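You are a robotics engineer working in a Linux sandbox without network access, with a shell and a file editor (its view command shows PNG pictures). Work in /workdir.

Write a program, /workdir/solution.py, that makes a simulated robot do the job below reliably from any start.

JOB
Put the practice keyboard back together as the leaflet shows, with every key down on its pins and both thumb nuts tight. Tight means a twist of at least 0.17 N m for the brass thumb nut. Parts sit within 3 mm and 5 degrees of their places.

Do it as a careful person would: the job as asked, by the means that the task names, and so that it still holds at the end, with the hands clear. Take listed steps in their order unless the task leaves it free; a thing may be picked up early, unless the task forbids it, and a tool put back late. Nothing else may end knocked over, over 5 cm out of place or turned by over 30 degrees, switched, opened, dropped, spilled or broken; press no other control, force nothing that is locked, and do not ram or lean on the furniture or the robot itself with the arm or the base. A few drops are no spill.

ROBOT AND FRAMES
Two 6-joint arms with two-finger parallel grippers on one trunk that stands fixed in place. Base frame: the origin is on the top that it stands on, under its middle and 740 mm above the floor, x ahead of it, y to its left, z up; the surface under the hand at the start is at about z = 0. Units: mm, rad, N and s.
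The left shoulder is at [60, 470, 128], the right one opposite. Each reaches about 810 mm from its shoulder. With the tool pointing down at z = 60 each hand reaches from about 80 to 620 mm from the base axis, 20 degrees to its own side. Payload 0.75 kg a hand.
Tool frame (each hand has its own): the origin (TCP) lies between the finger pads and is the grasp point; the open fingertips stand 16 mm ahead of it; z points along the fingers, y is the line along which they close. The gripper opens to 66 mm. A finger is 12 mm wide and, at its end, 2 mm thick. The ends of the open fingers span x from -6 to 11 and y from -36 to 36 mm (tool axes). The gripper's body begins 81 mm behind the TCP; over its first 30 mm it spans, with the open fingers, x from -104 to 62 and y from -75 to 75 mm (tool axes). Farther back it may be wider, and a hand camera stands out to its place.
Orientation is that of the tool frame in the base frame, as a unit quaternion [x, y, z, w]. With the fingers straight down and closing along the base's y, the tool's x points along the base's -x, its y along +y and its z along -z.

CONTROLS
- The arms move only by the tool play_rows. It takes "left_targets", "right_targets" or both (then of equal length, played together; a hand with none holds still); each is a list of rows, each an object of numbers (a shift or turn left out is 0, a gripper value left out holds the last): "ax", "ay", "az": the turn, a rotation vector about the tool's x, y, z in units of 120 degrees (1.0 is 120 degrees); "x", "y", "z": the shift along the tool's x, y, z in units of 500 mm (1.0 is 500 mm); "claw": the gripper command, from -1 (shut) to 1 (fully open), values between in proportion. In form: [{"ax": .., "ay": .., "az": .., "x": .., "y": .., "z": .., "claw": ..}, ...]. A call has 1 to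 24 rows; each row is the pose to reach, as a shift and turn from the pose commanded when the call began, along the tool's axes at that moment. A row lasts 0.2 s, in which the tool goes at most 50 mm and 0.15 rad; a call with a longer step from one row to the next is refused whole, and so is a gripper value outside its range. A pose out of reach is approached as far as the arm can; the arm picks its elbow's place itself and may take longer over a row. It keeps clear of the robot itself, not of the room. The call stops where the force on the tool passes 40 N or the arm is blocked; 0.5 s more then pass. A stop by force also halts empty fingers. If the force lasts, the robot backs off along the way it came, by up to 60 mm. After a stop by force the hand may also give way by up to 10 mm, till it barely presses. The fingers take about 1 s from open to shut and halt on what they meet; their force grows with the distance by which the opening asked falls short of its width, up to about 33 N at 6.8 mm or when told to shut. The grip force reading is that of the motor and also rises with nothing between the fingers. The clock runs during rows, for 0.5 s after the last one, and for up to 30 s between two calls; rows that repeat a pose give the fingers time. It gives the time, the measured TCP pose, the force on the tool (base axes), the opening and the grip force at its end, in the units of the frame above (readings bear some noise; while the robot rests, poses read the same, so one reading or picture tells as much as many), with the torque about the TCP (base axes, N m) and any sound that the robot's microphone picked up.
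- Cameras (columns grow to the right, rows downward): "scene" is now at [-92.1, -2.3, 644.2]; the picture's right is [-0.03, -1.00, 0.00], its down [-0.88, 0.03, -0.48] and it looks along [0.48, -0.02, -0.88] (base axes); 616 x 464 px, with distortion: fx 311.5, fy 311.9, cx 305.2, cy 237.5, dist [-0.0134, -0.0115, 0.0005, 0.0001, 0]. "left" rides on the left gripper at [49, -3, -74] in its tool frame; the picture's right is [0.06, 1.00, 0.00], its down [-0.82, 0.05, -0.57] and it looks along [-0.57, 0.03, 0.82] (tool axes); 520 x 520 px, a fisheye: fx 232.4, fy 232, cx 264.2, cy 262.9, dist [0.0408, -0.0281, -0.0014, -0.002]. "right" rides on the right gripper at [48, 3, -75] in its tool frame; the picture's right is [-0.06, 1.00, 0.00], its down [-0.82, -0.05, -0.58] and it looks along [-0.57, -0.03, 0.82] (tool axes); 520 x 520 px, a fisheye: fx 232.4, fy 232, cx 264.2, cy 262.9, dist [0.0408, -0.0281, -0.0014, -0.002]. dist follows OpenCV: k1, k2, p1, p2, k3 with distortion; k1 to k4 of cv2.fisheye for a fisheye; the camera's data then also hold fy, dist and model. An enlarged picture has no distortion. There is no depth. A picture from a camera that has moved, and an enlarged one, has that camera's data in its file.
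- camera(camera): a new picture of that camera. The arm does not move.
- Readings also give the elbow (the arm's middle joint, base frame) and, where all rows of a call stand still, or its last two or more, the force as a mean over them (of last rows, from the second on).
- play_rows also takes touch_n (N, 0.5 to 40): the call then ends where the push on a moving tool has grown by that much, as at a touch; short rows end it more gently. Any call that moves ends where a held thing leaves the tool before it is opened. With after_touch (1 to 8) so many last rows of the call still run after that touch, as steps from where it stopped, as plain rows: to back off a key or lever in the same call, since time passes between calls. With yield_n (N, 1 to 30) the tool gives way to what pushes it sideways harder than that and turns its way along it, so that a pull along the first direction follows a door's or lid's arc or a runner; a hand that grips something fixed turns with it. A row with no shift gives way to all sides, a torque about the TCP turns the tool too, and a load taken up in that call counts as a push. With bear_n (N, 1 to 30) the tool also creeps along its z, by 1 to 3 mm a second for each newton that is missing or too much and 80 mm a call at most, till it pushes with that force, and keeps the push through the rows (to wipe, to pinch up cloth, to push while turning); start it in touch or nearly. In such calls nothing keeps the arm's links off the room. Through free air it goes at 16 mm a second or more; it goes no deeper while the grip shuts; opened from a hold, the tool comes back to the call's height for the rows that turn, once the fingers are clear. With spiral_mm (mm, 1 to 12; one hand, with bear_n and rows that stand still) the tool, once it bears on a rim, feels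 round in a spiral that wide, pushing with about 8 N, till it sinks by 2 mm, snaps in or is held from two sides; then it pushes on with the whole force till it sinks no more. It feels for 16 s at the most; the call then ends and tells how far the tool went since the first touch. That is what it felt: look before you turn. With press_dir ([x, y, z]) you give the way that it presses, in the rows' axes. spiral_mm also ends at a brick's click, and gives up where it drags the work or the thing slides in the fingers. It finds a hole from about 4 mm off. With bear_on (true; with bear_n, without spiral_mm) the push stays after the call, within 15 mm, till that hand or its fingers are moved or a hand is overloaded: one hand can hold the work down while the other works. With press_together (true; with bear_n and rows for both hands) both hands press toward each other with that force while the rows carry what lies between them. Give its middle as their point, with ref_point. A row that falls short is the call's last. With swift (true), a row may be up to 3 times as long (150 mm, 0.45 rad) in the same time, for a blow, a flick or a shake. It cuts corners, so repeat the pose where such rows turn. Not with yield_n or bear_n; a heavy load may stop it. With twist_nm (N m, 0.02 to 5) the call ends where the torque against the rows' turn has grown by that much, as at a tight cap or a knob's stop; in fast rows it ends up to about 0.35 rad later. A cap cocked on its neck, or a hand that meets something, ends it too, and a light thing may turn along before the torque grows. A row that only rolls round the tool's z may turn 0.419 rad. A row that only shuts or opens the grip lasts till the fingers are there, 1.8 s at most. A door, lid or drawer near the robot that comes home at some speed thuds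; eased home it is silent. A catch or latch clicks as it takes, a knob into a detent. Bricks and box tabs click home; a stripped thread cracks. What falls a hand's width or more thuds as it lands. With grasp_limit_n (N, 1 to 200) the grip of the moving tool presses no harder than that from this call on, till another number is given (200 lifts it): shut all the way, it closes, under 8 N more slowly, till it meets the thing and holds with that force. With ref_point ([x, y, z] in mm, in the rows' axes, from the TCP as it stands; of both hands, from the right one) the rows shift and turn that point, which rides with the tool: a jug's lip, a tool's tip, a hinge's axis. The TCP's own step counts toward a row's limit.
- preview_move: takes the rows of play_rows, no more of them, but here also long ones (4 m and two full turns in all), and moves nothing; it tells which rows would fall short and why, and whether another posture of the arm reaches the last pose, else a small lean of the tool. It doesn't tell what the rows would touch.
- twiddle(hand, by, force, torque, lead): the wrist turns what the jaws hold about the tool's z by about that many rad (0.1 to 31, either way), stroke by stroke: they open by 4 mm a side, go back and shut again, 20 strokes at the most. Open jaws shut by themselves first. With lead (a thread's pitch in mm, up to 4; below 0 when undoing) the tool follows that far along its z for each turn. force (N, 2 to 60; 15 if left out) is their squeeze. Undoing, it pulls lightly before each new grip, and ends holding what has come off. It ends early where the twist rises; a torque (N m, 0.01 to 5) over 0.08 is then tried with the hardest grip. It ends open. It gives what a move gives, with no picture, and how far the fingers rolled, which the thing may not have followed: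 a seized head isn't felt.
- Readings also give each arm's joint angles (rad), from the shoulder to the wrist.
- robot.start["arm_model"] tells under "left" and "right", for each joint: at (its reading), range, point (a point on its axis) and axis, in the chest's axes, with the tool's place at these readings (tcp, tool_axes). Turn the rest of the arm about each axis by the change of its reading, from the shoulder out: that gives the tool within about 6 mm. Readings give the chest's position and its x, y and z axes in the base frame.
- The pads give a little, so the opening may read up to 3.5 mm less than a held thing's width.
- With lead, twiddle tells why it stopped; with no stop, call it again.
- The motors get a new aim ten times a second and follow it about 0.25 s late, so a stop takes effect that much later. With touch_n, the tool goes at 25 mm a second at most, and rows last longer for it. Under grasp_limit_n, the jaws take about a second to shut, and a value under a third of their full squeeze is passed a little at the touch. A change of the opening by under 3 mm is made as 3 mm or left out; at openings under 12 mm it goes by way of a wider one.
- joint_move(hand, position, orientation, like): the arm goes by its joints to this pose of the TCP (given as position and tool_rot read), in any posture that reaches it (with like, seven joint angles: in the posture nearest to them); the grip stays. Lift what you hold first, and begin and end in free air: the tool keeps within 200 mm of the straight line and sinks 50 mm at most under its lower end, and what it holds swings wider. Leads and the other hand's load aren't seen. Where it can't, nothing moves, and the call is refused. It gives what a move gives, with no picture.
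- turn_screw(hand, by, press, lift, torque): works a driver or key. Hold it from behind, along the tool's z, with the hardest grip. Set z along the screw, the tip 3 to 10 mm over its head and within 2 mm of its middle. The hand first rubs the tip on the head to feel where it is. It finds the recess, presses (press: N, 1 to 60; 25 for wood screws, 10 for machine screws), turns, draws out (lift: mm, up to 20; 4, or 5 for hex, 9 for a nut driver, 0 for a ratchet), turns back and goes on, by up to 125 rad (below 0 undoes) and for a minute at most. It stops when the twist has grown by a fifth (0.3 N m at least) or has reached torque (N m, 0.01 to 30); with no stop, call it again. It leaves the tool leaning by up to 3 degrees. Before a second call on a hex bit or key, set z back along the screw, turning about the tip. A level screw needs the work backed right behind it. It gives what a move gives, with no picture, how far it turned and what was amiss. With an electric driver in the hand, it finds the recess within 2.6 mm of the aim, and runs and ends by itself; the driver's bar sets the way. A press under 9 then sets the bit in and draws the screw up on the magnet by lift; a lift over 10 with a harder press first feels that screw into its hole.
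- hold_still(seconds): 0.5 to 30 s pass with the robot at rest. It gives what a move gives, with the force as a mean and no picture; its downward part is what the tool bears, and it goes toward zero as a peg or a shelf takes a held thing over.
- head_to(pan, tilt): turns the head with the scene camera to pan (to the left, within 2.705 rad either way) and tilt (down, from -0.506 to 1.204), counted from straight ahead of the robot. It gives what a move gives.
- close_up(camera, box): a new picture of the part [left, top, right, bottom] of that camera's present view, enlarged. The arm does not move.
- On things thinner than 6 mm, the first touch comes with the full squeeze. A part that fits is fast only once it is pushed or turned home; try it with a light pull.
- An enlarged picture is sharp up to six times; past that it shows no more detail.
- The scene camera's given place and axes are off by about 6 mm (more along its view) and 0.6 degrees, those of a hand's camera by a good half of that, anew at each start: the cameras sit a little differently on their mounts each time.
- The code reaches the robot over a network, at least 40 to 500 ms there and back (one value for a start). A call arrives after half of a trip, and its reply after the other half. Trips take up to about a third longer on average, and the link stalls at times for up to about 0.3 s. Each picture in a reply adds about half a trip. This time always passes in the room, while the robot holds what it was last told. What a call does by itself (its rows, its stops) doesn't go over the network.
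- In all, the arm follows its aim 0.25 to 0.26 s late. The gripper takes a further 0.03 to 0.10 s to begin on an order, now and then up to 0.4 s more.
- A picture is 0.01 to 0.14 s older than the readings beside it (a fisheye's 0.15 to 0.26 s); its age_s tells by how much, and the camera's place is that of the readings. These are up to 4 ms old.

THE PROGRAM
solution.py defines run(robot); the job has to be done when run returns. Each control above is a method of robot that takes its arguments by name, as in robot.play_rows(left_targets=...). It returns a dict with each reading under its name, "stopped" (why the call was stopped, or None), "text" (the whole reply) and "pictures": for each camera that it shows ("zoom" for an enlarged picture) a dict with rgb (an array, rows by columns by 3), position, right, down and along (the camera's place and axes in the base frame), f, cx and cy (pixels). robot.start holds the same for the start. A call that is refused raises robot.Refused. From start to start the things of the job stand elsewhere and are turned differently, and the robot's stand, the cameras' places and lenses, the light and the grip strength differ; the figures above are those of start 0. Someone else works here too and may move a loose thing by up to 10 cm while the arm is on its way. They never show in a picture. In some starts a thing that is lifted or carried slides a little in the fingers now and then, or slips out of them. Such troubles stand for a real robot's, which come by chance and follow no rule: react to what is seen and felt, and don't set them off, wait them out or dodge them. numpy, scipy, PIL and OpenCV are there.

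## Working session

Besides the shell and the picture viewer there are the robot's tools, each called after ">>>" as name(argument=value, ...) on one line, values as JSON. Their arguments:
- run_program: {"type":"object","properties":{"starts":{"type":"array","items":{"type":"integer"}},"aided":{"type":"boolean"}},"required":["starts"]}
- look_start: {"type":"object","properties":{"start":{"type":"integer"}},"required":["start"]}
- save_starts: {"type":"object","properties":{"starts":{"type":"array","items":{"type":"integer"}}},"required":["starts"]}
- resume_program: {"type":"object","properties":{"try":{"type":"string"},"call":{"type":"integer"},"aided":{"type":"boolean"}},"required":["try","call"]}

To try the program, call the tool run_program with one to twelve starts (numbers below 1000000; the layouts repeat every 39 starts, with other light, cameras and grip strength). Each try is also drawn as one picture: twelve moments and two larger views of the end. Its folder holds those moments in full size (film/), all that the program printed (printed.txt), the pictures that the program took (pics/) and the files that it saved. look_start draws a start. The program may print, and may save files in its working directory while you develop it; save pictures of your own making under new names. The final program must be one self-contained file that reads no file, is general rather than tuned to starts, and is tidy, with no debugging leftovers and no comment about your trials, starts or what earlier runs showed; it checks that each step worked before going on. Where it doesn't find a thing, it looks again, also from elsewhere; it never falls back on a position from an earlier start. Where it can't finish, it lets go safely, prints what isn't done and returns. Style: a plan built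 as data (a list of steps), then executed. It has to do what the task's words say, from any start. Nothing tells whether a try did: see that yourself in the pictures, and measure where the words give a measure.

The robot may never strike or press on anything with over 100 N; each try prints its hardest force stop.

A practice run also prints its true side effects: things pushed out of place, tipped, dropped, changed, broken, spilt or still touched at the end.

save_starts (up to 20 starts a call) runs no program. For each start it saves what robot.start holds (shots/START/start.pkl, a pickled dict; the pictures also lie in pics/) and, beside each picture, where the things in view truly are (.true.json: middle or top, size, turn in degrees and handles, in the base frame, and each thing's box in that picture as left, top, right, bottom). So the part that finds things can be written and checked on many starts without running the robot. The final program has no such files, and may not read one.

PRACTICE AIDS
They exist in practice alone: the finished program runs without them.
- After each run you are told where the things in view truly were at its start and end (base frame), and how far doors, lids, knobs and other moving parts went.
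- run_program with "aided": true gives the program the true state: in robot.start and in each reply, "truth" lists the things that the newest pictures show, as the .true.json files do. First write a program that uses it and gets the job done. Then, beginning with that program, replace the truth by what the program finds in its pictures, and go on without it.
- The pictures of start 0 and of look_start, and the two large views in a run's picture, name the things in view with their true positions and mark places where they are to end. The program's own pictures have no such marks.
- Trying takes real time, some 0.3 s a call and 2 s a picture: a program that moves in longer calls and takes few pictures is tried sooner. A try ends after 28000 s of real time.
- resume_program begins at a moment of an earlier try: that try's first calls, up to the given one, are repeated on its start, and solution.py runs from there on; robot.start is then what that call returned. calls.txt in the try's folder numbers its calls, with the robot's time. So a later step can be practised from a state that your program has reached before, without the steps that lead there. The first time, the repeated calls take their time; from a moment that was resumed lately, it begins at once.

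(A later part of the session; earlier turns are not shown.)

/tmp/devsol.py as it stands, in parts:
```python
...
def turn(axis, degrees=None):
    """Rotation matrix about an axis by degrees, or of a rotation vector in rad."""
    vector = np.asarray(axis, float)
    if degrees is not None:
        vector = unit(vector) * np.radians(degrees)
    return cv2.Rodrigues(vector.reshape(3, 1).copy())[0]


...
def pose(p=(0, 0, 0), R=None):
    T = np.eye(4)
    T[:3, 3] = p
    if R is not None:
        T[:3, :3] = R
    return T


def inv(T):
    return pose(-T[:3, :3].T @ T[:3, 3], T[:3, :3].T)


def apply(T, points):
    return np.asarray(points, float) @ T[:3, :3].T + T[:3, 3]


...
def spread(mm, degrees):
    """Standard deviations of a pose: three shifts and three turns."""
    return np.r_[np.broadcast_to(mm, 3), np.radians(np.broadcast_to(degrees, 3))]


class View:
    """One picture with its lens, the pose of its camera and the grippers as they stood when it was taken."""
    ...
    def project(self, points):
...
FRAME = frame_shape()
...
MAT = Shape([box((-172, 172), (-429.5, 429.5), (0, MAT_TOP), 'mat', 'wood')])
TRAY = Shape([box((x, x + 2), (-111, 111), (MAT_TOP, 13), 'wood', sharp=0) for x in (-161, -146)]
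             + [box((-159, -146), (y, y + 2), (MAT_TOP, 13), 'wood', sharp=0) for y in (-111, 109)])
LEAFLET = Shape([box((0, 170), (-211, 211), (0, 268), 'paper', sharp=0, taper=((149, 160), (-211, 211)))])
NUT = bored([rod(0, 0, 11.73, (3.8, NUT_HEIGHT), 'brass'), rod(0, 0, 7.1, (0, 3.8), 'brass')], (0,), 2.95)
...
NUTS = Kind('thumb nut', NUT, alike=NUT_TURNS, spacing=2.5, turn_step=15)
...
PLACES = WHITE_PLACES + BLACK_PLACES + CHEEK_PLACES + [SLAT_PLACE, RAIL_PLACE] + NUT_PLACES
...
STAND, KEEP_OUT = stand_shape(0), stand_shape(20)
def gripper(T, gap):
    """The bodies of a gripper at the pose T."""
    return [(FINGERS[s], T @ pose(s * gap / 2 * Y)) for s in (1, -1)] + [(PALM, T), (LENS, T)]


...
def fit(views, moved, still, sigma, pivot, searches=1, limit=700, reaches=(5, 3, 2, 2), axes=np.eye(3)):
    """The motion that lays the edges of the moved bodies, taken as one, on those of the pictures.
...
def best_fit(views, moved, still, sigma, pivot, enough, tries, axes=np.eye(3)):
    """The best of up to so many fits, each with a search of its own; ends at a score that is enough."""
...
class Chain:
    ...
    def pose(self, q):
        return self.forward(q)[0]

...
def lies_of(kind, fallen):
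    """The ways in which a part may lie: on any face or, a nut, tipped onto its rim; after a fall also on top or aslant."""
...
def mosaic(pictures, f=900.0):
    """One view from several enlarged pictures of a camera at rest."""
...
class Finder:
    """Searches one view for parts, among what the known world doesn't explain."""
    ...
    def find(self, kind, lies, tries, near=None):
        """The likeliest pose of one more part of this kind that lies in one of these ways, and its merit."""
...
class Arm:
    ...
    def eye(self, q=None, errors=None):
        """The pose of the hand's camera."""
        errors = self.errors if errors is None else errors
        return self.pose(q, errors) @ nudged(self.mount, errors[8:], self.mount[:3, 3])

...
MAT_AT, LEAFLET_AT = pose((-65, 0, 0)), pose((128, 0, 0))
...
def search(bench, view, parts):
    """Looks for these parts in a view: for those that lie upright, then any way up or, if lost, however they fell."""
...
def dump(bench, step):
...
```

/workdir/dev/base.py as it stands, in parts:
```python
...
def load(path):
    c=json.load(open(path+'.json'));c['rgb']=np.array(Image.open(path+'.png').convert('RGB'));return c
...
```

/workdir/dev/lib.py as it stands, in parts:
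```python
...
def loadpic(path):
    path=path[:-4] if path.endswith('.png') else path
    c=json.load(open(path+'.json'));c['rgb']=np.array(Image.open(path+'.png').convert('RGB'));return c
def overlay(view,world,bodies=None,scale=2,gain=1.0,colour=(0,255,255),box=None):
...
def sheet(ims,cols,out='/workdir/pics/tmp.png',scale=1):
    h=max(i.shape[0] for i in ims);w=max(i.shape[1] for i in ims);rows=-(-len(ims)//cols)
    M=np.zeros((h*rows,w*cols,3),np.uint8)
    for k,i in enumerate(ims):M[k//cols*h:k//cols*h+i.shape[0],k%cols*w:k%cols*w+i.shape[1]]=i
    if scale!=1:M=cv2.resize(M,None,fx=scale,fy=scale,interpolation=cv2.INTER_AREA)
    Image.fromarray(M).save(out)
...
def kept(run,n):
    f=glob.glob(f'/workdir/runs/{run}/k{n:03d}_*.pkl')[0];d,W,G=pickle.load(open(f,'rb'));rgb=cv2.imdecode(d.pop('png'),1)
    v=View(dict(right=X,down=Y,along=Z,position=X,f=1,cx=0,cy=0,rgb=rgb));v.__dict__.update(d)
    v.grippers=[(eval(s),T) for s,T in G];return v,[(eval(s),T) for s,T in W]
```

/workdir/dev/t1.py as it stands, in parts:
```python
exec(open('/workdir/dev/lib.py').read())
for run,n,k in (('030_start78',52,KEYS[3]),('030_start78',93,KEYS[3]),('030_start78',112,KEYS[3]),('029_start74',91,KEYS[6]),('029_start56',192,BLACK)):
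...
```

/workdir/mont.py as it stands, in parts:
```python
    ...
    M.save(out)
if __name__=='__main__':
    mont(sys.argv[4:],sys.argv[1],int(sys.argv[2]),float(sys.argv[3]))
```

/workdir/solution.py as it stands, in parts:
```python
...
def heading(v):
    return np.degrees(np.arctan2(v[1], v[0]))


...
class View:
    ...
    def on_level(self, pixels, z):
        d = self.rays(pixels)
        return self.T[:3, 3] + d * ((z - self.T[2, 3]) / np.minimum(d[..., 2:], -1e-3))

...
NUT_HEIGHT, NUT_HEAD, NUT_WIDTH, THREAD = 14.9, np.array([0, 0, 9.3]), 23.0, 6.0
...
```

```bash
cd /workdir; cat > dev/t416.py <<'EOF'
exec(open('/workdir/dev/lib.py').read())
R = '/workdir/runs/041_start416/pics/'
def log(*a): pass
frame = pose((402.7, -20, 0)); mat = frame @ MAT_AT
fixed = [(STAND, np.eye(4)), (MAT, mat), (TRAY, mat), (LEAFLET, frame @ LEAFLET_AT)]
seated = [(p.kind.shape, frame @ p.pose) for p in PLACES[:-1]]
world = [(FRAME, frame)] + seated + fixed
def head(n):
    v = mosaic([loadpic(R + f'{n + i}_zoom') for i in range(1, 7)])
    r = best_fit([v], [(FRAME, frame)] + seated, fixed, spread(6, 0.7), frame[:3, 3], 0.55, 6); v.T = inv(r.motion) @ v.T
    r = fit([v], [(FRAME, frame), (MAT, mat)], seated, spread(3, 0.3), frame[:3, 3]); v.T = inv(r.motion) @ v.T
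    return v
def hand(n):
    c = loadpic(R + f'{n}_right'); v = View(c)
    cam = np.array([[-0.06, 1, 0], [-0.82, -0.05, -0.58], [-0.57, -0.03, 0.82]]).T; u, _, vt = np.linalg.svd(cam)
    v.grippers = gripper(v.T @ inv(pose((48, 3, -75), u @ vt)), 58)
    return v
def bylie(v, near, tries=5):
    f = Finder(v, world); out = []
    for lie in lies_of(NUTS, False):
        t = time.time(); T, m = f.find(NUTS, [lie._replace(odds=1)], tries, near); out.append((T, m))
        print('    ', '%.2f' % m, None if T is None else (apply(T, NUT.middle), T[:3, 2]), '%.1fs' % (time.time() - t))
    return out
if __name__ == '__main__':
    ims = []
    for kind, n in [('h', 920), ('h', 932), ('h', 883), ('c', 929), ('c', 941), ('c', 953), ('c', 880), ('c', 892), ('c', 907)]:
        v = head(n) if kind == 'h' else hand(n); print(n)
        out = bylie(v, np.array([520, -450, 10.]), 12 if kind == 'h' else 5)
        p = v.project(apply(max(out, key=lambda o: o[1])[0], NUT.middle)); h = 35
        for T, m in out:
            ims.append(overlay(v, [(NUT, T)] if T is not None else [], None, 3, 1.6, box=(p[0] - h, p[1] - h, p[0] + h, p[1] + h)))
    sheet(ims, 8)
EOF
python dev/t416.py
```

```text
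920
     0.24 (array([ 527.22, -474.02,    8.31]), array([-0., -0.,  1.])) 1.4s
     0.27 (array([ 530.97, -476.94,    8.62]), array([-0.,  0., -1.])) 1.4s
     0.37 (array([ 525.98, -474.88,   12.27]), array([-0.13,  0.99,  0.  ])) 1.5s
     0.35 (array([ 525.93, -471.73,   11.37]), array([-0.5 , -0.39,  0.77])) 1.4s
932
     0.26 (array([ 527.36, -473.99,    8.38]), array([-0.,  0.,  1.])) 1.6s
     0.27 (array([ 530.99, -476.97,    8.64]), array([-0.,  0., -1.])) 1.7s
     0.36 (array([ 526.16, -474.83,   12.32]), array([-0.16,  0.99,  0.  ])) 1.7s
     0.35 (array([ 525.94, -471.72,   11.34]), array([-0.5 , -0.39,  0.77])) 1.5s
883
     0.27 (array([ 530.48, -424.26,    6.61]), array([-0.,  0.,  1.])) 1.7s
     0.28 (array([ 535.13, -427.  ,    7.25]), array([-0., -0., -1.])) 1.7s
     0.35 (array([ 529.31, -422.34,   11.85]), array([ 0.5 , -0.86,  0.  ])) 1.7s
     0.39 (array([ 531.56, -423.23,   10.6 ]), array([-0.44, -0.45,  0.78])) 1.5s
929
     0.11 (array([ 520.82, -475.41,    7.81]), array([-0., -0.,  1.])) 1.3s
     0.14 (array([ 525.29, -478.09,    7.62]), array([-0.,  0., -1.])) 1.4s
     0.22 (array([ 520.45, -477.3 ,   11.41]), array([-0.29, -0.96,  0.  ])) 1.3s
     0.15 (array([ 519.77, -475.09,   10.03]), array([ 0.59, -0.15,  0.79])) 1.3s
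941
     0.21 (array([ 526.03, -477.09,    8.21]), array([-0.,  0.,  1.])) 1.5s
     0.22 (array([ 527.81, -486.41,    6.2 ]), array([-0.  , -0.01, -1.  ])) 1.4s
     0.25 (array([ 525.53, -473.35,   11.67]), array([-0.98,  0.2 ,  0.  ])) 1.4s
     0.24 (array([ 521.06, -473.41,    9.41]), array([0.51, 0.36, 0.78])) 1.3s
953
     0.14 (array([ 522.56, -476.36,    7.97]), array([ 0., -0.,  1.])) 1.4s
     0.15 (array([ 523.08, -477.7 ,    7.83]), array([-0.,  0., -1.])) 1.4s
     0.19 (array([ 520.17, -477.9 ,   11.52]), array([-0.27, -0.96,  0.  ])) 1.4s
     0.17 (array([ 521.24, -475.68,   11.13]), array([-0.32, -0.55,  0.77])) 1.3s
880
     0.15 (array([ 531.7 , -427.23,    7.54]), array([-0., -0.,  1.])) 1.5s
     0.13 (array([ 523.46, -428.28,    7.96]), array([-0., -0., -1.])) 1.5s
     0.22 (array([ 526.91, -429.23,   11.98]), array([ 0.98, -0.22,  0.  ])) 1.5s
     0.17 (array([ 525.58, -430.87,   10.92]), array([0.55, 0.27, 0.79])) 1.4s
892
     0.17 (array([ 514.36, -425.81,   12.61]), array([ 0.89, -0.01,  0.46])) 0.9s
     0.19 (array([ 528.29, -426.37,    7.57]), array([-0., -0., -1.])) 0.9s
     0.23 (array([ 524.72, -426.4 ,   11.42]), array([ 1.  , -0.06,  0.  ])) 0.9s
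     0.16 (array([ 521.52, -428.51,   10.16]), array([0.54, 0.28, 0.79])) 0.8s
907
     0.16 (array([ 524.01, -425.52,    7.51]), array([ 0., -0.,  1.])) 0.8s
     0.18 (array([ 528.67, -424.83,    7.92]), array([ 0.,  0., -1.])) 0.9s
     0.20 (array([ 529.39, -426.41,   11.6 ]), array([-0.56,  0.83,  0.  ])) 0.9s
     0.18 (array([ 522.75, -424.05,    9.94]), array([-0.09, -0.64,  0.76])) 0.8s
```

View /workdir/pics/tmp.png

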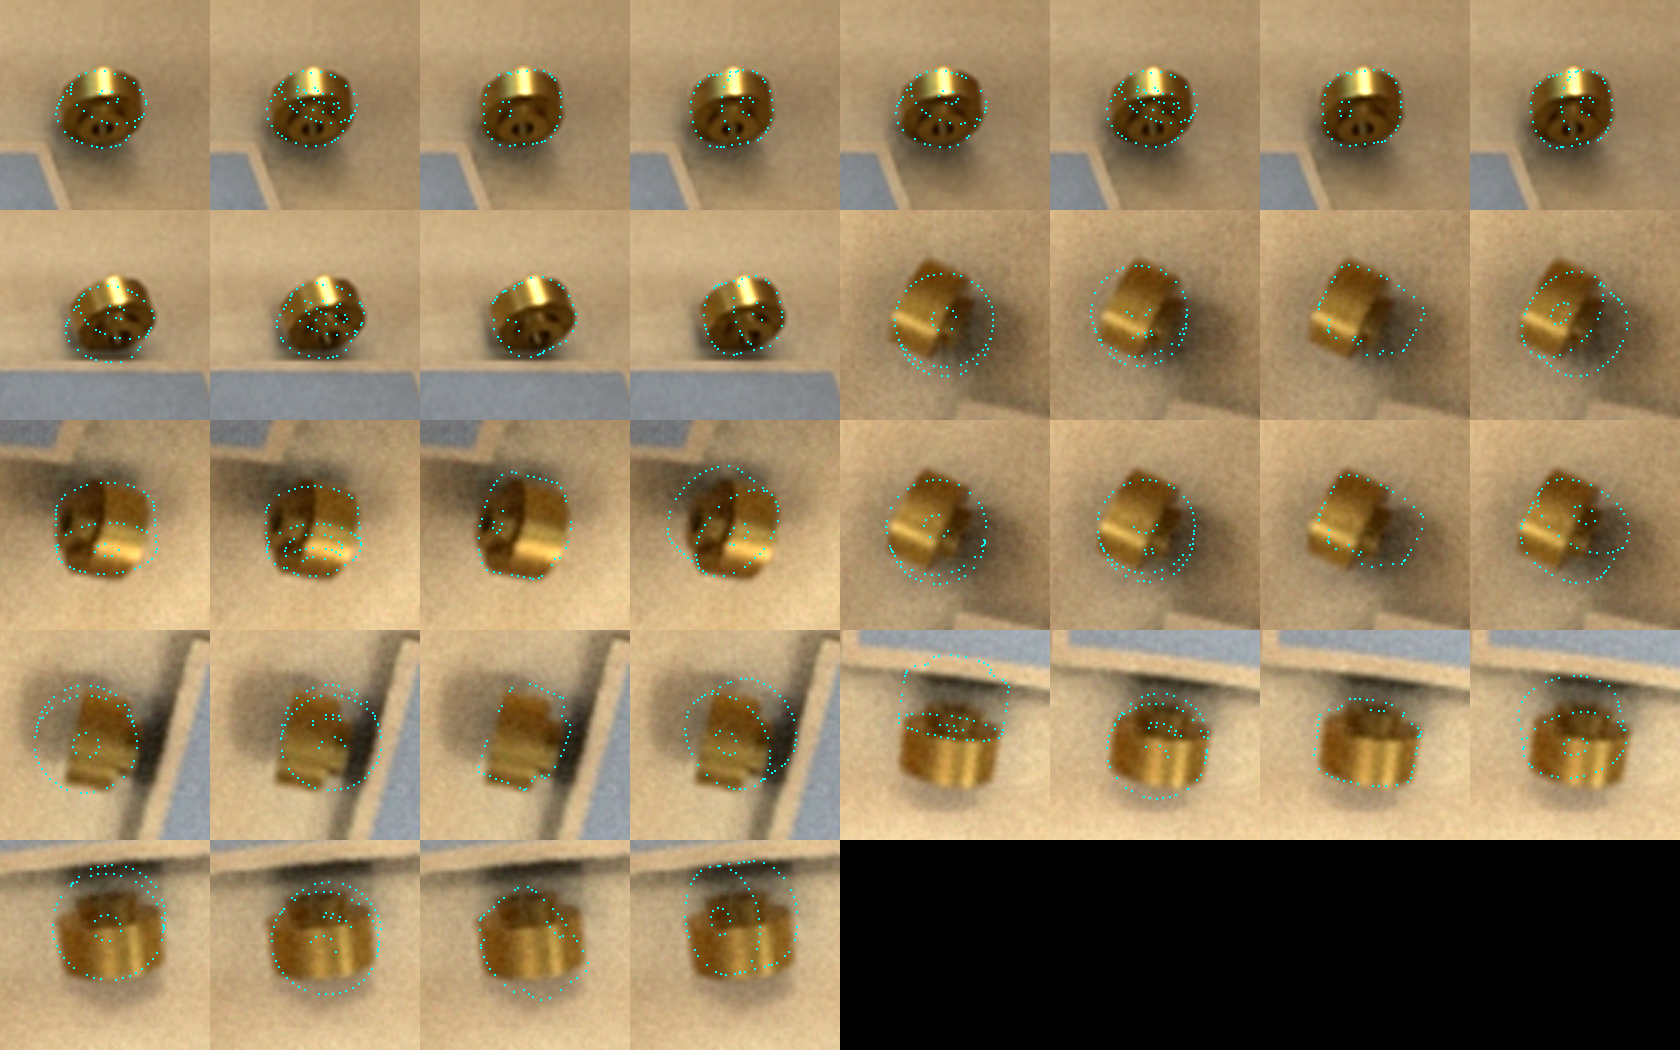

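```bash
cd /workdir; grep -n "thumb nut\|DROP\|TROUBLE\|\[k0\|route\|set down\|==" runs/036_start211/log.txt | cut -c1-150 | head -120; sed -n '/^def nut_grasps/,/^def /p;/^def rest_for/,/^def /p;/^def lifting/,/^def /p;/^def taking_pose/,/^def /p' solution.py; sed -n '/^def take/,/^def slipped/p' src/j_skills.py | grep "# dbg"; sed -n 182,192p src/h_bench.py
```

```text
1:1755 == seating the left thumb nut t 1467.9 call 834
2:1755 route left thumb nut inf []
3:1755 route lift [('left', array([ 2., -1., 10.]), array([ 0.5, -0.3,  0.8]), 0)]
7:1762   sight thumb nut 0.57 [ 0.99  2.11 -0.22  0.1  -0.   -0.03]
8:1762     [k001]
12:1767   sight thumb nut 0.69 [ 0.05 -0.42 -0.71 -0.07  0.02  0.  ]
13:1767     [k002]
19:1780   sight thumb nut 0.60 [ 0.06 -0.48 -0.58 -0.03  0.02 -0.  ]
20:1780     [k003]
21:1780 route left thumb nut inf []
34:1830 found thumb nut 0.45 [268. 325.  20.] [-0.1  1.  -0. ]
35:1830     [k004]
36:1831 route left thumb nut inf []
37:1831 route lift [('left', array([-0., -3.,  7.]), array([-0. , -0.8, -0.5]), 0)]
41:1842   sight thumb nut 0.53 [ 0.65  0.89 -0.27 -0.03  0.11  5.01]
42:1842     [k005]
46:1847   sight thumb nut 0.58 [-0.05  0.56 -0.46 -0.05  0.16  0.03]
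47:1847     [k006]
53:1860   sight thumb nut 0.60 [-0.05 -0.03 -0.43  0.01 -0.02  0.17]
54:1860     [k007]
55:1860 route left thumb nut inf []
68:1916 found thumb nut 0.60 [243. 337.  15.] [-0. -0.  1.]
69:1916     [k008]
70:1916 route left thumb nut 0.0 [('left', array([0., 0., 5.]), array([ 0.,  0., -1.]), 0)]
74:1930   sight thumb nut 0.68 [ 0.67  1.63 -0.61 -0.08 -0.01 -0.01]
75:1930     [k009]
79:1935   sight thumb nut 0.66 [ 0.36 -0.53 -0.51  0.07  0.04 -0.  ]
80:1935     [k010]
86:1947   sight thumb nut 0.57 [ 0.59 -1.54 -0.03  0.09  0.12  0.  ]
87:1947     [k011]
88:1947 route left thumb nut 0.0 [('left', array([1., 2., 5.]), array([ 0., -0., -1.]), 0)]
89:1948   sight thumb nut 0.57 [ 0.02 -0.04 -0.06  0.    0.01  0.  ]
90:1948     [k012]
93:1954 DROP [377.32 214.49  71.2 ]
97:1979 found thumb nut 0.40 [396. 221.  19.] [0.1 1.  0. ]
98:1979     [k013]
99:1979 route left thumb nut inf []
100:1979 route lift [('left', array([-0., -3.,  6.]), array([-0. , -0.7, -0.7]), 0)]
104:1995   sight thumb nut 0.74 [-1.08 -0.13 -0.38 -0.01  0.01 -3.01]
105:1995     [k014]
109:2001   sight thumb nut 0.71 [ 0.26  0.14  0.05 -0.01  0.02 -0.01]
110:2001     [k015]
116:2011 TROUBLE seating the left thumb nut Trouble('the left arm was stopped: stopped in row 8 (left hand): the held thing left the tool; the command
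121:2023   sight thumb nut 0.58 [ 0.01 -0.02 -0.02  0.03  0.03 -0.  ]
122:2023     [k016]
123:2039 found thumb nut 0.45 [393. 220.  19.] [-0.1  1.   0. ]
124:2039     [k017]
125:2039 == seating the left thumb nut t 1687.5 call 945
126:2039 route left thumb nut inf []
127:2039 route lift [('left', array([-0., -3.,  7.]), array([-0. , -0.8, -0.5]), 0)]
131:2053   sight thumb nut 0.54 [ 0.19  0.3  -0.12  0.    0.01  2.07]
132:2053     [k018]
136:2059   sight thumb nut 0.59 [ 0.35  0.79 -0.57  0.01  0.1   0.03]
137:2059     [k019]
143:2068   sight thumb nut 0.60 [-0.    0.09 -0.14  0.    0.08  0.14]
144:2068     [k020]
145:2068 route left thumb nut inf []
158:2130 found thumb nut 0.59 [418. 340.  15.] [-0. -0.  1.]
159:2130     [k021]
160:2130 route left thumb nut 0.0 [('left', array([0., 0., 5.]), array([ 0.,  0., -1.]), 0)]
164:2145   sight thumb nut 0.65 [ 1.24  1.41 -0.56  0.04  0.   -0.01]
165:2145     [k022]
169:2150   sight thumb nut 0.69 [-0.01  0.14 -0.34 -0.01 -0.04  0.  ]
170:2150     [k023]
176:2161   sight thumb nut 0.62 [-0.07  0.86  1.33  0.47  0.03 -0.  ]
177:2161     [k024]
178:2161 route left thumb nut 0.0 [('left', array([-1., -1.,  4.]), array([-0., -0., -1.]), 0)]
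179:2162   sight thumb nut 0.63 [-0.03  0.02  0.06  0.03 -0.01  0.  ]
180:2162     [k025]
183:2167 DROP [371.39 294.79  72.63]
187:2192 found thumb nut 0.57 [367. 283.  15.] [-0.  0.  1.]
188:2192     [k026]
189:2192 route left thumb nut 0.0 [('left', array([0., 0., 5.]), array([ 0.,  0., -1.]), 0)]
193:2207   sight thumb nut 0.66 [ 0.86  1.14  0.24 -0.03  0.09 -0.01]
194:2207     [k027]
198:2212   sight thumb nut 0.62 [ 0.08 -0.19 -0.4   0.04 -0.05 -0.  ]
199:2212     [k028]
205:2223   sight thumb nut 0.50 [-0.08  0.07 -0.48  0.08 -0.15 -0.  ]
206:2223     [k029]
207:2223 route left thumb nut 0.0 [('left', array([ 0., -0.,  6.]), array([-0.,  0., -1.]), 0)]
208:2224   sight thumb nut 0.49 [-0.02 -0.01 -0.04  0.01 -0.02  0.  ]
209:2224     [k030]
212:2232 DROP [341.02 248.73  65.04]
216:2256 found thumb nut 0.45 [359. 253.  20.] [-0.1  1.  -0. ]
217:2257     [k031]
218:2257 route left thumb nut inf []
219:2257 route lift [('left', array([-0., -3.,  6.]), array([-0. , -0.7, -0.7]), 0)]
223:2273   sight thumb nut 0.73 [-0.52  1.3  -0.93  0.   -0.    6.02]
224:2273     [k032]
228:2278   sight thumb nut 0.71 [-0.18 -0.26 -0.38  0.01 -0.03 -0.  ]
229:2278     [k033]
235:2291   sight thumb nut 0.57 [ 0.41  0.07  0.64 -0.02  0.09  0.13]
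236:2291     [k034]
237:2291 route left thumb nut inf []
250:2347 found thumb nut 0.59 [419. 340.  15.] [-0.01 -0.    1.  ]
251:2347     [k035]
252:2348 route left thumb nut 0.0 [('left', array([0., 0., 5.]), array([ 0.,  0., -1.]), 0)]
256:2361   sight thumb nut 0.62 [ 1.76  1.62 -0.39  0.03 -0.02  0.  ]
257:2361     [k036]
261:2365   sight thumb nut 0.67 [-0.23  0.09 -0.38  0.08 -0.02 -0.  ]
262:2365     [k037]
268:2376   sight thumb nut 0.62 [-0.13  0.28  0.43  0.42 -0.13  0.  ]
269:2376     [k038]
270:2376 route left thumb nut 0.0 [('left', array([-0., -0.,  5.]), array([-0., -0., -1.]), 0)]
271:2377   sight thumb nut 0.63 [ 0.02  0.01  0.02  0.03 -0.01 -0.  ]
272:2377     [k039]
275:2380 DROP [304.57 284.75  79.34]
279:2405 found thumb nut 0.46 [326. 261.  20.] [-0.1  1.  -0. ]
280:2405     [k040]
281:2406 route left thumb nut inf []
282:2406 route lift [('left', array([-0., -3.,  7.]), array([-0. , -0.8, -0.5]), 0)]
286:2419   sight thumb nut 0.50 [ 0.91  1.77 -0.73  0.4  -0.12 -4.49]
287:2419     [k041]
291:2424   sight thumb nut 0.56 [ 0.31  0.3  -0.44  0.12 -0.04 -0.  ]
292:2424     [k042]
298:2434   sight thumb nut 0.65 [ 0.35  0.04 -0.25 -0.01  0.    0.2 ]
299:2434     [k043]
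300:2434 route left thumb nut inf []
313:2488 found thumb nut 0.60 [419. 340.  15.] [-0.  0.  1.]
314:2488     [k044]
def nut_grasps():
    """Grasps across a nut's head: from above, and for one that lies on its side or upside down, also at the full lean."""
    leans = [0, 6, -6, 12, -12, 90, -90, 180] + [lean - np.copysign(slant, lean) for lean in FULL_LEANS for slant in (90, 180)]
    for lean, yaw in product(leans, range(0, 360, 30)):
        R = turn(Z, yaw) @ turn(Y, lean) @ DOWN
        yield Grasp(pose(NUT_HEAD - 3 * (abs(lean) > 90) * Z - R @ PINCH, R), NUT_WIDTH, abs(lean) / 20)


def bar_grasps(kind):
def taking_pose(part, leg):
    T = part.T @ leg.grasp.tool @ pose(TIP, turn(X, leg.tilt)) @ pose(-TIP)
    return shifted(T, 0.3 * leg.grasp.width * abs(np.radians(leg.tilt)) * Z)


def room_beside(points, bodies):
def rest_for(kind, tool):
    """The way up in which a part is laid down from this grasp: under the hand or, a nut, as nearly upright as can be."""
    if kind.round:
        rests = (turn(unit(tool[:3, 1] * [1, 1, 0]), angle) for angle in (0, 90, -90, 180))
        return next(R for R in rests if abs(overlean(R @ tool[:3, :3])) < 18)
    return min((face @ alike[:3, :3] for face, alike in product(ANY_FACE, kind.alike)), key=lambda R: R[2] @ tool[:3, 2])


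def lifting(bench, part):
def lifting(bench, part):
    """The best leg for a part that is only to be laid down anew, or None; a nut is to come a quarter turn nearer upright."""
    options = []
    for arm, grasp in product(bench.arms, grasps_of(part.kind)):
        cost, leg = pick(bench, arm, part, grasp)
        options.append((cost - 30 * part.kind.round * rest_for(part.kind, grasp.tool)[2, 2], leg))
    return min(options, key=first)[1]


def hover_height(place):
        log('  sight', part.kind.name, '%.2f' % score, step_between(start, T, part.middle) * [1, 1, 1, 57.3, 57.3, 57.3])  # dbg
        if score > 0.3:
            part.put(T, part.holder, part.place)
        for view in views:  # dbg
            keep('sight', view, [part.body] + self.world(part))  # dbg
        return score

    # ---- moving about

    def skin(self, arm):
        """Points all over a hand and what it holds, in its tool frame."""
```

```bash
cd /workdir; cat > dev/nutset.py <<'EOF'
exec(open('/workdir/dev/t416.py').read().split("if __name__")[0])
import re, os
def nutset():
    if os.path.exists('/tmp/nutset.pkl'):
        out = []
        for name, vs, T in pickle.load(open('/tmp/nutset.pkl', 'rb')):
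            views = []
            for d in vs:
                v = View(dict(right=X, down=Y, along=Z, position=X, f=1, cx=0, cy=0, rgb=d['rgb'])); v.__dict__.update(d); views.append(v)
            out.append((name, views, T))
        return out
    out = []
    for run in ('036_start211',):
        L = open(f'/workdir/runs/{run}/log.txt').read().split('\n')
        for i, l in enumerate(L):
            if 'found thumb nut' in l:
                k = int(re.search(r'\[k(\d+)', L[i + 1])[1])
                fs = [glob.glob(f'/workdir/runs/{run}/k{n:03d}_*.pkl') for n in (k, k + 1, k + 2)]
                if all(fs) and 'sight' in fs[1][0]:
                    vs = [kept(run, n) for n in (k, k + 1, k + 2)]
                    if vs[1][1][0][0] is NUT: out.append((f'036:{k}', [v for v, _ in vs], vs[1][1][0][1]))
    def side(mid, az): R = turn(Z, az) @ turn(Y, 90); return pose(np.array(mid) - R @ NUT.middle, R)
    h = head(920); out.append(('416:920', [h, hand(929), hand(941)], side((525.5, -474, 11.7), -10)))
    out.append(('416:932', [head(932), hand(941), hand(953)], side((525.5, -474, 11.7), -10)))
    out.append(('416:883', [head(883), hand(880), hand(892)], side((527, -427, 11.7), 0)))
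    out.append(('416:895', [head(895), hand(907), hand(911)], side((527, -427, 11.7), 0)))
    pickle.dump([(n, [{k: x for k, x in v.__dict__.items() if k not in ('log', 'grippers')} for v in vs], T) for n, vs, T in out], open('/tmp/nutset.pkl', 'wb'))
    return out
if __name__ == '__main__':
    ims = []
    for name, vs, T in nutset():
        print(name, apply(T, NUT.middle), T[:3, 2])
        for v in vs:
            m = apply(T, NUT.middle); p = v.project(m); h = int(1.1 * 23 * v.f[0] / np.linalg.norm(m - v.T[:3, 3])); u, w = p.astype(int)
            win = np.s_[max(w - h, 0):w + h, max(u - h, 0):u + h]
            y = v.log[..., 0] - v.log[..., 2]
            ims.append(cv2.resize(np.clip(v.rgb[win] * 1.5, 0, 255).astype(np.uint8), (110, 110)))
            ims.append(cv2.resize(cv2.applyColorMap(np.clip((y[win] + 0.3) / 2 * 255, 0, 255).astype(np.uint8), cv2.COLORMAP_TURBO)[..., ::-1], (110, 110)))
    sheet(ims, 12)
EOF
python dev/nutset.py
```

```text
036:4 [268.75 325.8   19.27] [ 0.95  0.3  -0.  ]
036:8 [244.1  338.86  14.5 ] [-0.    0.01  1.  ]
036:13 [395.21 221.07  18.67] [0.89 0.45 0.  ]
036:17 [393.08 220.3   19.05] [ 1.   -0.07  0.  ]
036:21 [419.74 341.28  14.83] [0. 0. 1.]
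036:26 [367.96 284.05  15.5 ] [0.01 0.   1.  ]
036:31 [358.37 254.32  18.92] [ 0.98  0.21 -0.  ]
036:35 [420.28 341.85  15.1 ] [0. 0. 1.]
036:40 [327.34 263.1   19.15] [-0.28 -0.96 -0.01]
036:44 [419.82 340.83  15.73] [0. 0. 1.]
036:49 [362.03 223.02  18.66] [1.   0.06 0.  ]
036:53 [420.28 340.88  15.05] [0. 0. 1.]
036:58 [391.71 218.05  16.12] [0.01 0.   1.  ]
036:63 [445.8  314.6   14.95] [ 0.  0. -1.]
036:67 [397.43 330.77  19.19] [-0.88 -0.48 -0.  ]
036:71 [419.84 339.47  14.53] [ 0. -0.  1.]
036:82 [444.09 115.08  19.31] [-0.23 -0.97 -0.01]
036:86 [425.42 164.3   18.8 ] [-0.03  1.    0.  ]
036:90 [426.18 208.9   15.09] [0.01 0.   1.  ]
416:920 [ 525.5 -474.    11.7] [ 0.98 -0.17  0.  ]
416:932 [ 525.5 -474.    11.7] [ 0.98 -0.17  0.  ]
416:883 [ 527.  -427.    11.7] [1. 0. 0.]
416:895 [ 527.  -427.    11.7] [1. 0. 0.]
```

View /workdir/pics/tmp.png

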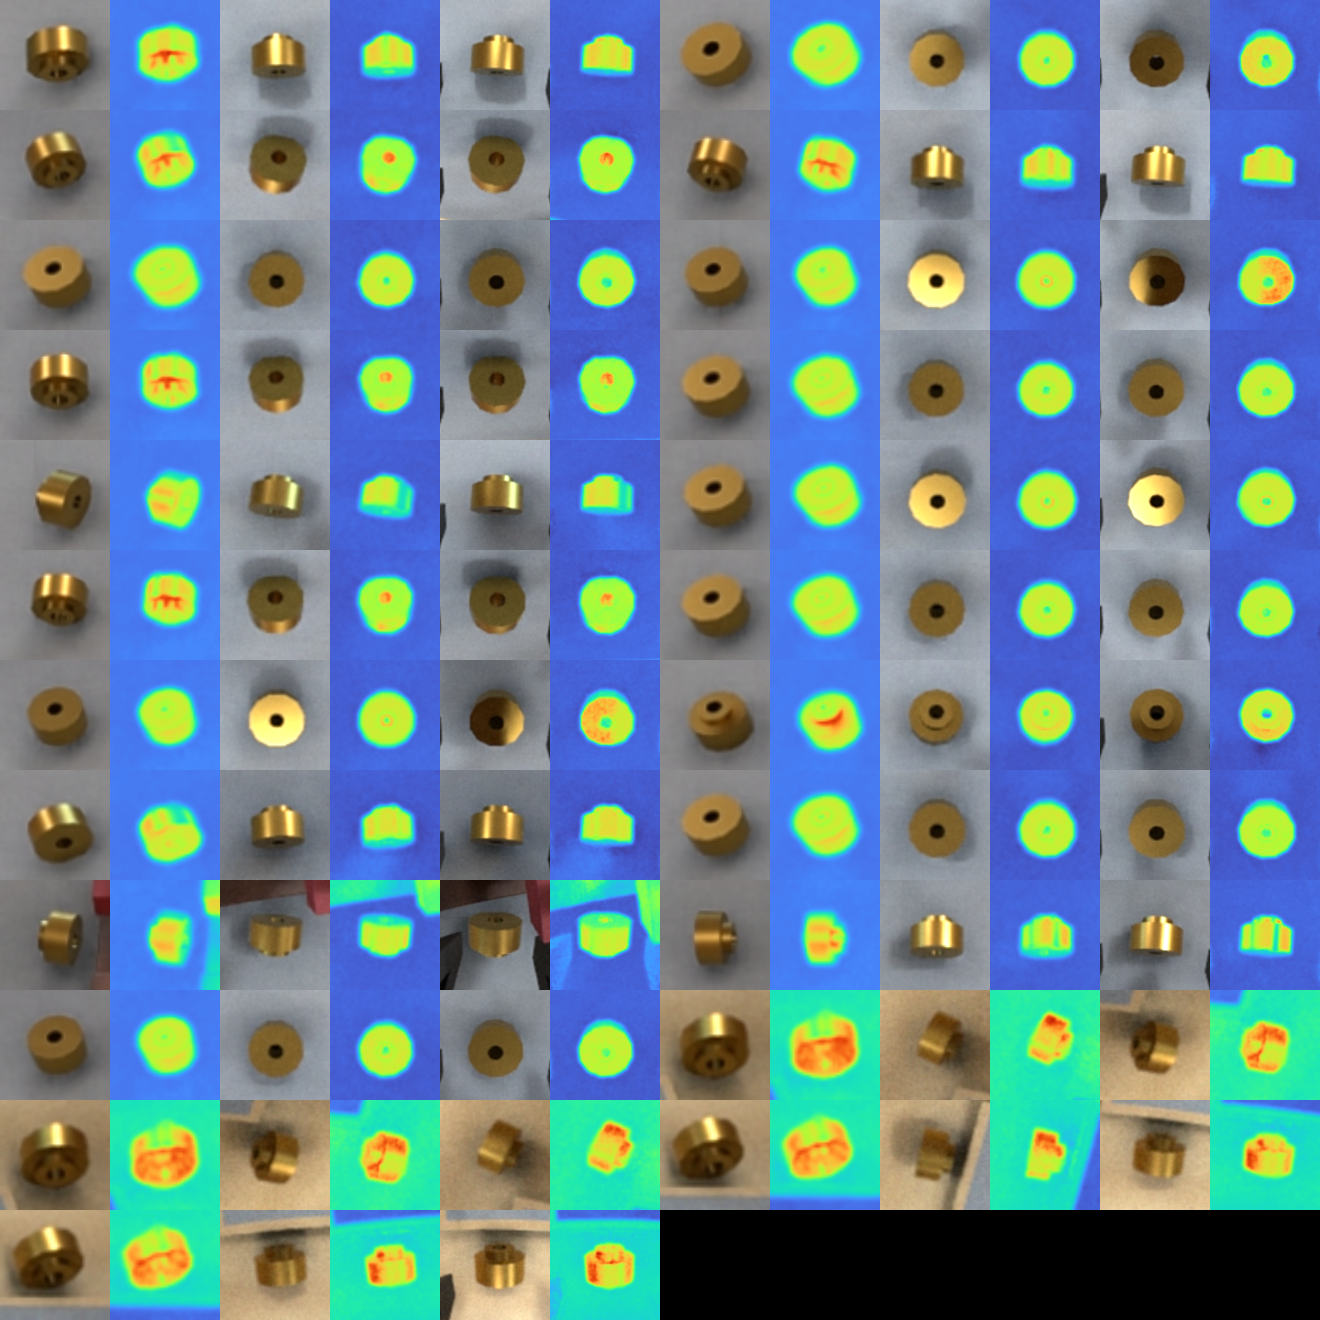

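```bash
cd /workdir; sed -n '/^def rod/,/^class /p' solution.py | head -40; sed -n '/^class Kind/,/^def \|^[A-Z]/p' solution.py | head -30; cat > dev/outl.py <<'EOF'
exec(open('/workdir/dev/nutset.py').read().split("if __name__ == '__main__':\n    ims = []\n    for name")[0])
NUT_RIMS = [np.array([radius * turn(Z, a)[0] + z * Z for a in range(0, 360, 15) for z in ends]) - NUT.middle
            for radius, ends in ((11.6, (3.8, NUT_HEIGHT)), (7.1, (0, 3.8)))]
CLIP, BLUR = 0.8, 1.0
def outline_fits(view, middle, turns):
    scale, centre = 2.5 * np.linalg.norm(middle - view.T[:3, 3]) / view.f[0], view.project(middle)
    yellow = cv2.warpAffine(view.log[..., 1] - view.log[..., 2], np.c_[scale * np.eye(2), 80 - scale * centre], (160, 160))
    yellow = np.clip(yellow - np.median(yellow), 0, CLIP * (np.percentile(yellow, 95) - np.median(yellow)))
    scores, pixels = [], []
    for R in turns:
        outline = np.zeros((90, 90), np.float32)
        for rim in NUT_RIMS:
            corners = 45 + scale * (view.project(middle + rim @ R.T) - centre)
            cv2.fillConvexPoly(outline, cv2.convexHull(np.rint(corners).astype(np.int32)), 1)
        _, score, _, at = cv2.minMaxLoc(cv2.matchTemplate(yellow, cv2.GaussianBlur(outline, (0, 0), BLUR * scale), cv2.TM_CCOEFF_NORMED))
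        scores.append(score); pixels.append(centre + (np.array(at) - 35) / scale)
    return np.array(scores), pixels
AX = [(0, 0), (180, 0)] + [(t, y) for t in (90, 39) for y in range(0, 360, 5)]
TURNS = [turn(Z, y) @ turn(Y, t) for t, y in AX]
if __name__ == '__main__':
    for name, vs, T in nutset():
        m = apply(T, NUT.middle); t0 = time.time()
        S = [outline_fits(v, m, TURNS)[0] for v in vs]
        true = (round(np.degrees(np.arccos(T[2, 2]))), round(heading(T[:3, 2])) % 360)
        def show(s):
            b = int(np.argmax(s)); ax = np.array([R[:, 2] for R in TURNS]); far = ax @ ax[b] < np.cos(np.radians(30)); r = np.flatnonzero(far)[np.argmax(s[far])]
            return '%-9s %.3f /%-9s %.3f' % (str(AX[b]).replace(' ', ''), s[b], str(AX[r]).replace(' ', ''), s[r])
        print('%-8s %-10s' % (name, true), '| head', show(S[0]), '| hand', show(S[1]), '| both', show((S[0] + S[1]) / 2), '| all', show(sum(S) / 3)[:15], '%.1f' % (time.time() - t0))
EOF
python dev/outl.py
```

```text
def rod(x, y, radius, z, top, side=None, sharp=1.0):
    """An upright cylinder."""
    return box((x - radius, x + radius), (y - radius, y + radius), z, top, side, sharp)._replace(round=True)


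def within(corners, share):
    """Points at these shares of the way through a block, along each of its axes."""
    weights = np.stack([1 - share, share], -1)
    return np.einsum('ni,nj,nk,ijkc->nc', *weights.transpose(1, 0, 2), corners)


class Shape:
class Kind:
    """One sort of part: its model, where and how deep the fingers may take it, and the turns that leave it alike."""

    def __init__(self, name, shape, stations=(), depths=(), alike=(), spacing=6, turn_step=4):
        self.name, self.shape, self.stations, self.depths, self.turn_step = name, shape, stations, depths, turn_step
        self.round = shape.round[0]
        self.alike = [pose(shape.middle, R) @ pose(-shape.middle) for R in (np.eye(3), *alike)]
        self.patches, self.skin = shape.patches(spacing), shape.skin(spacing)
        names, counts = np.unique(self.patches[2], return_counts=True)
        self.paints = names[counts > 0.08 * counts.sum()]


HALF_TURNS = [turn(axis, 180) for axis in (Z, X, Y)]
036:4    (90, 17)   | head (39,225)  0.988 /(90,15)   0.987 | hand (90,15)   0.970 /(90,190)  0.939 | both (90,15)   0.978 /(90,190)  0.960 | all (90,15)   0.968 0.5
036:8    (0, 97)    | head (180,0)   0.987 /(0,0)     0.987 | hand (180,0)   0.993 /(0,0)     0.985 | both (180,0)   0.990 /(0,0)     0.986 | all (180,0)   0.986 0.5
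036:13   (90, 27)   | head (90,30)   0.987 /(90,205)  0.987 | hand (90,205)  0.991 /(90,25)   0.990 | both (90,205)  0.989 /(90,25)   0.988 | all (90,25)   0.989 0.5
036:17   (90, 356)  | head (90,355)  0.988 /(90,175)  0.987 | hand (90,355)  0.968 /(90,180)  0.934 | both (90,355)  0.978 /(90,180)  0.961 | all (90,355)  0.970 0.5
036:21   (0, 53)    | head (180,0)   0.994 /(0,0)     0.992 | hand (180,0)   0.991 /(0,0)     0.985 | both (180,0)   0.993 /(0,0)     0.988 | all (180,0)   0.989 0.5
036:26   (0, 22)    | head (180,0)   0.991 /(0,0)     0.988 | hand (0,0)     0.994 /(39,5)    0.992 | both (0,0)     0.991 /(180,0)   0.991 | all (180,0)   0.986 0.5
036:31   (90, 12)   | head (39,210)  0.989 /(90,10)   0.987 | hand (90,190)  0.993 /(90,10)   0.989 | both (90,190)  0.989 /(90,10)   0.988 | all (90,190)  0.989 0.5
036:35   (0, 62)    | head (180,0)   0.993 /(0,0)     0.991 | hand (180,0)   0.992 /(0,0)     0.984 | both (180,0)   0.992 /(0,0)     0.988 | all (180,0)   0.990 0.5
036:40   (91, 254)  | head (90,255)  0.987 /(90,75)   0.975 | hand (90,255)  0.984 /(90,70)   0.954 | both (90,255)  0.985 /(90,70)   0.964 | all (90,255)  0.978 0.5
036:44   (0, 38)    | head (180,0)   0.993 /(0,0)     0.992 | hand (0,0)     0.992 /(180,0)   0.992 | both (180,0)   0.992 /(0,0)     0.992 | all (0,0)     0.990 0.5
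036:49   (90, 4)    | head (39,205)  0.988 /(90,5)    0.987 | hand (90,185)  0.993 /(90,0)    0.989 | both (90,185)  0.989 /(90,0)    0.988 | all (90,185)  0.989 0.5
036:53   (0, 48)    | head (180,0)   0.993 /(0,0)     0.992 | hand (180,0)   0.993 /(0,0)     0.986 | both (180,0)   0.993 /(0,0)     0.989 | all (180,0)   0.991 0.5
036:58   (0, 15)    | head (0,0)     0.989 /(180,0)   0.989 | hand (0,0)     0.994 /(39,345)  0.992 | both (0,0)     0.992 /(180,0)   0.989 | all (180,0)   0.985 0.5
036:63   (180, 6)   | head (39,210)  0.991 /(90,30)   0.986 | hand (180,0)   0.986 /(39,95)   0.980 | both (180,0)   0.985 /(0,0)     0.979 | all (180,0)   0.985 0.5
036:67   (90, 209)  | head (90,30)   0.985 /(90,205)  0.985 | hand (90,210)  0.972 /(90,35)   0.940 | both (90,210)  0.978 /(90,30)   0.962 | all (90,210)  0.971 0.5
036:71   (0, 358)   | head (180,0)   0.992 /(0,0)     0.991 | hand (180,0)   0.993 /(0,0)     0.988 | both (180,0)   0.993 /(0,0)     0.990 | all (180,0)   0.990 0.5
036:82   (90, 257)  | head (90,265)  0.976 /(90,90)   0.953 | hand (90,255)  0.963 /(90,70)   0.924 | both (90,265)  0.967 /(90,80)   0.934 | all (90,260)  0.968 0.5
036:86   (90, 92)   | head (90,95)   0.983 /(90,270)  0.949 | hand (90,90)   0.984 /(90,270)  0.954 | both (90,95)   0.982 /(90,270)  0.952 | all (90,90)   0.977 0.5
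036:90   (0, 31)    | head (180,0)   0.993 /(0,0)     0.990 | hand (180,0)   0.993 /(0,0)     0.987 | both (180,0)   0.993 /(0,0)     0.988 | all (180,0)   0.992 0.5
416:920  (90, 350)  | head (90,350)  0.957 /(90,105)  0.955 | hand (90,350)  0.965 /(90,180)  0.922 | both (90,350)  0.961 /(90,175)  0.937 | all (90,350)  0.967 0.5
416:932  (90, 350)  | head (90,350)  0.962 /(90,105)  0.961 | hand (90,355)  0.979 /(90,170)  0.959 | both (90,350)  0.970 /(90,170)  0.959 | all (90,350)  0.969 0.4
416:883  (90, 0)    | head (39,60)   0.977 /(90,5)    0.974 | hand (90,0)    0.971 /(90,190)  0.890 | both (90,0)    0.972 /(90,185)  0.929 | all (90,0)    0.972 0.5
416:895  (90, 0)    | head (39,60)   0.975 /(90,5)    0.974 | hand (90,0)    0.970 /(90,180)  0.939 | both (90,0)    0.971 /(90,180)  0.954 | all (90,0)    0.966 0.5
```

```bash
cd /workdir; cat > dev/outl2.py <<'EOF'
exec(open('/workdir/dev/outl.py').read().split("if __name__ == '__main__':\n    for name")[0])
for name, vs, T in nutset():
    m = apply(T, NUT.middle); floor = 8 if name[:3] == '036' else 0
    W = [(MAT, pose((338, 0, 0)))] if floor else []
    if floor: W = [(MAT, pose((m[0], m[1], 0)))]
    fits = [outline_fits(v, m, TURNS) for v in vs[:2]]
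    s = (fits[0][0] + fits[1][0]) / 2; b = int(np.argmax(s)); ax = np.array([R[:, 2] for R in TURNS]); o = int(np.argmin(ax @ ax[b]))
    if ax[b] @ T[:3, 2] < 0: b, o = o, b
    out = []
    for i in (b, o):
        row = []
        for v, (sc, px) in zip(vs, fits):
            R = TURNS[i]; h = floor - ((NUTS.skin - NUT.middle) @ R[2]).min(); mid = v.on_level(px[i], h); P = pose(mid - R @ NUT.middle, R)
            row.append(fit([v], [(NUT, P)], W, spread(0.4, 1), mid, searches=0, reaches=(2, 2)).score)
        out.append(row)
    out = np.array(out); mid = vs[1].on_level(fits[1][1][b], floor - ((NUTS.skin - NUT.middle) @ TURNS[b][2]).min())
    print('%-8s %-9s outline %+.3f  edges right %s wrong %s diff %s  pos err %s' % (name, AX[b], s[b] - s[o], out[0], out[1], out[0] - out[1], mid - m))
EOF
python dev/outl2.py; grep -n "^def fit" -A12 solution.py | head -40
```

```text
036:4    (90, 15)  outline +0.020  edges right [0.62 0.52] wrong [0.62 0.28] diff [0.   0.25]  pos err [-0.46  0.71  0.46]
036:8    (0, 0)    outline -0.004  edges right [0.7  0.59] wrong [0.55 0.6 ] diff [ 0.14 -0.  ]  pos err [ 0.18 -0.52  0.95]
036:13   (90, 25)  outline -0.001  edges right [0.6  0.63] wrong [0.62 0.45] diff [-0.02  0.18]  pos err [1.31 1.12 1.06]
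036:17   (90, 355) outline +0.018  edges right [0.58 0.46] wrong [0.6  0.25] diff [-0.02  0.21]  pos err [-0.18  0.44  0.68]
036:21   (0, 0)    outline -0.004  edges right [0.7  0.58] wrong [0.56 0.56] diff [0.15 0.02]  pos err [0.13 0.64 0.62]
036:26   (0, 0)    outline +0.000  edges right [0.68 0.62] wrong [0.54 0.48] diff [0.14 0.13]  pos err [-0.35 -0.24 -0.05]
036:31   (90, 10)  outline -0.001  edges right [0.63 0.61] wrong [0.66 0.43] diff [-0.03  0.18]  pos err [1.36 0.23 0.81]
036:35   (0, 0)    outline -0.005  edges right [0.71 0.57] wrong [0.57 0.53] diff [0.13 0.04]  pos err [0.14 0.71 0.35]
036:40   (90, 255) outline +0.022  edges right [0.64 0.43] wrong [0.41 0.26] diff [0.23 0.17]  pos err [0.46 0.15 0.58]
036:44   (0, 0)    outline -0.000  edges right [0.71 0.65] wrong [0.54 0.47] diff [0.17 0.19]  pos err [-0.32 -0.37 -0.28]
036:49   (90, 5)   outline -0.002  edges right [0.59 0.62] wrong [0.58 0.41] diff [0.01 0.21]  pos err [1.84 0.11 1.07]
036:53   (0, 0)    outline -0.004  edges right [0.72 0.61] wrong [0.55 0.55] diff [0.17 0.06]  pos err [0.47 0.54 0.4 ]
036:58   (0, 0)    outline +0.003  edges right [0.7  0.63] wrong [0.55 0.46] diff [0.15 0.17]  pos err [-0.57 -0.2  -0.67]
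036:63   (180, 0)  outline +0.006  edges right [0.61 0.58] wrong [0.55 0.47] diff [0.06 0.11]  pos err [-0.03  0.27  0.5 ]
036:67   (90, 210) outline +0.016  edges right [0.67 0.53] wrong [0.49 0.31] diff [0.18 0.22]  pos err [ 0.75 -0.01  0.54]
036:71   (0, 0)    outline -0.003  edges right [0.71 0.62] wrong [0.55 0.54] diff [0.16 0.08]  pos err [ 0.15 -0.02  0.92]
036:82   (90, 265) outline +0.034  edges right [0.54 0.35] wrong [0.34 0.19] diff [0.2  0.16]  pos err [0.46 0.21 0.42]
036:86   (90, 95)  outline +0.033  edges right [0.5  0.44] wrong [0.42 0.28] diff [0.08 0.16]  pos err [-0.26 -0.56  0.93]
036:90   (0, 0)    outline -0.004  edges right [0.7  0.62] wrong [0.52 0.53] diff [0.18 0.09]  pos err [0.26 0.17 0.36]
416:920  (90, 350) outline +0.025  edges right [0.55 0.28] wrong [0.56 0.21] diff [-0.01  0.07]  pos err [-2.4  -3.84  0.03]
416:932  (90, 350) outline +0.011  edges right [0.54 0.44] wrong [0.56 0.34] diff [-0.03  0.1 ]  pos err [-1.93 -0.29  0.03]
416:883  (90, 0)   outline +0.045  edges right [0.57 0.41] wrong [0.53 0.15] diff [0.03 0.26]  pos err [ 0.18 -0.82  0.03]
416:895  (90, 0)   outline +0.016  edges right [0.56 0.32] wrong [0.56 0.21] diff [0.   0.11]  pos err [-1.1   1.71  0.03]
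659:def fit(views, moved, still, sigma, pivot, searches=1, limit=700, reaches=(5, 3, 2, 2), axes=np.eye(3)):
660-    """The motion that lays the edges of the moved bodies, taken as one, on those of the pictures.
661-
662-    sigma is the spread of that motion along and about the axes, at the pivot.  The score is the share of the edges
663-    that were found; that of a single part is low as well if those edges leave it free to slide or turn some way.
664-    """
665-    total, scale = np.zeros(6), block_diag(axes, axes) * sigma
666-    prior = np.linalg.inv(scale @ scale.T)
667-
668-    def edges_now(most):
669-        placed = [(shape, nudged(T, total, pivot)) for shape, T in moved] + still
670-        return [e for e in (Edges(view, placed + view.grippers, len(moved), limit=most) for view in views) if len(e)]
671-
--
2175:def fit_part(bench, place):
2176-    """Seats a part and sees that it sits; one that doesn't is taken up again where the fingers can get at it."""
2177-    part, off = bench.seated(place), np.inf
2178-    if part is None:
2179-        part = fetch(bench, place)
2180-        way = Seating(bench, part, place)
2181-        way.line_up()
2182-        way.enter()
2183-        way.sink(min(release_height(bench, part, way.tool(0), part.width), place.entry - 3.5))
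2184-        way.let_go()
2185-        off = inspect(bench, part, bench.look(way.arm))
2186-    if off > SEATED:
2187-        off = inspect(bench, part, bench.peer(part.middle))
```

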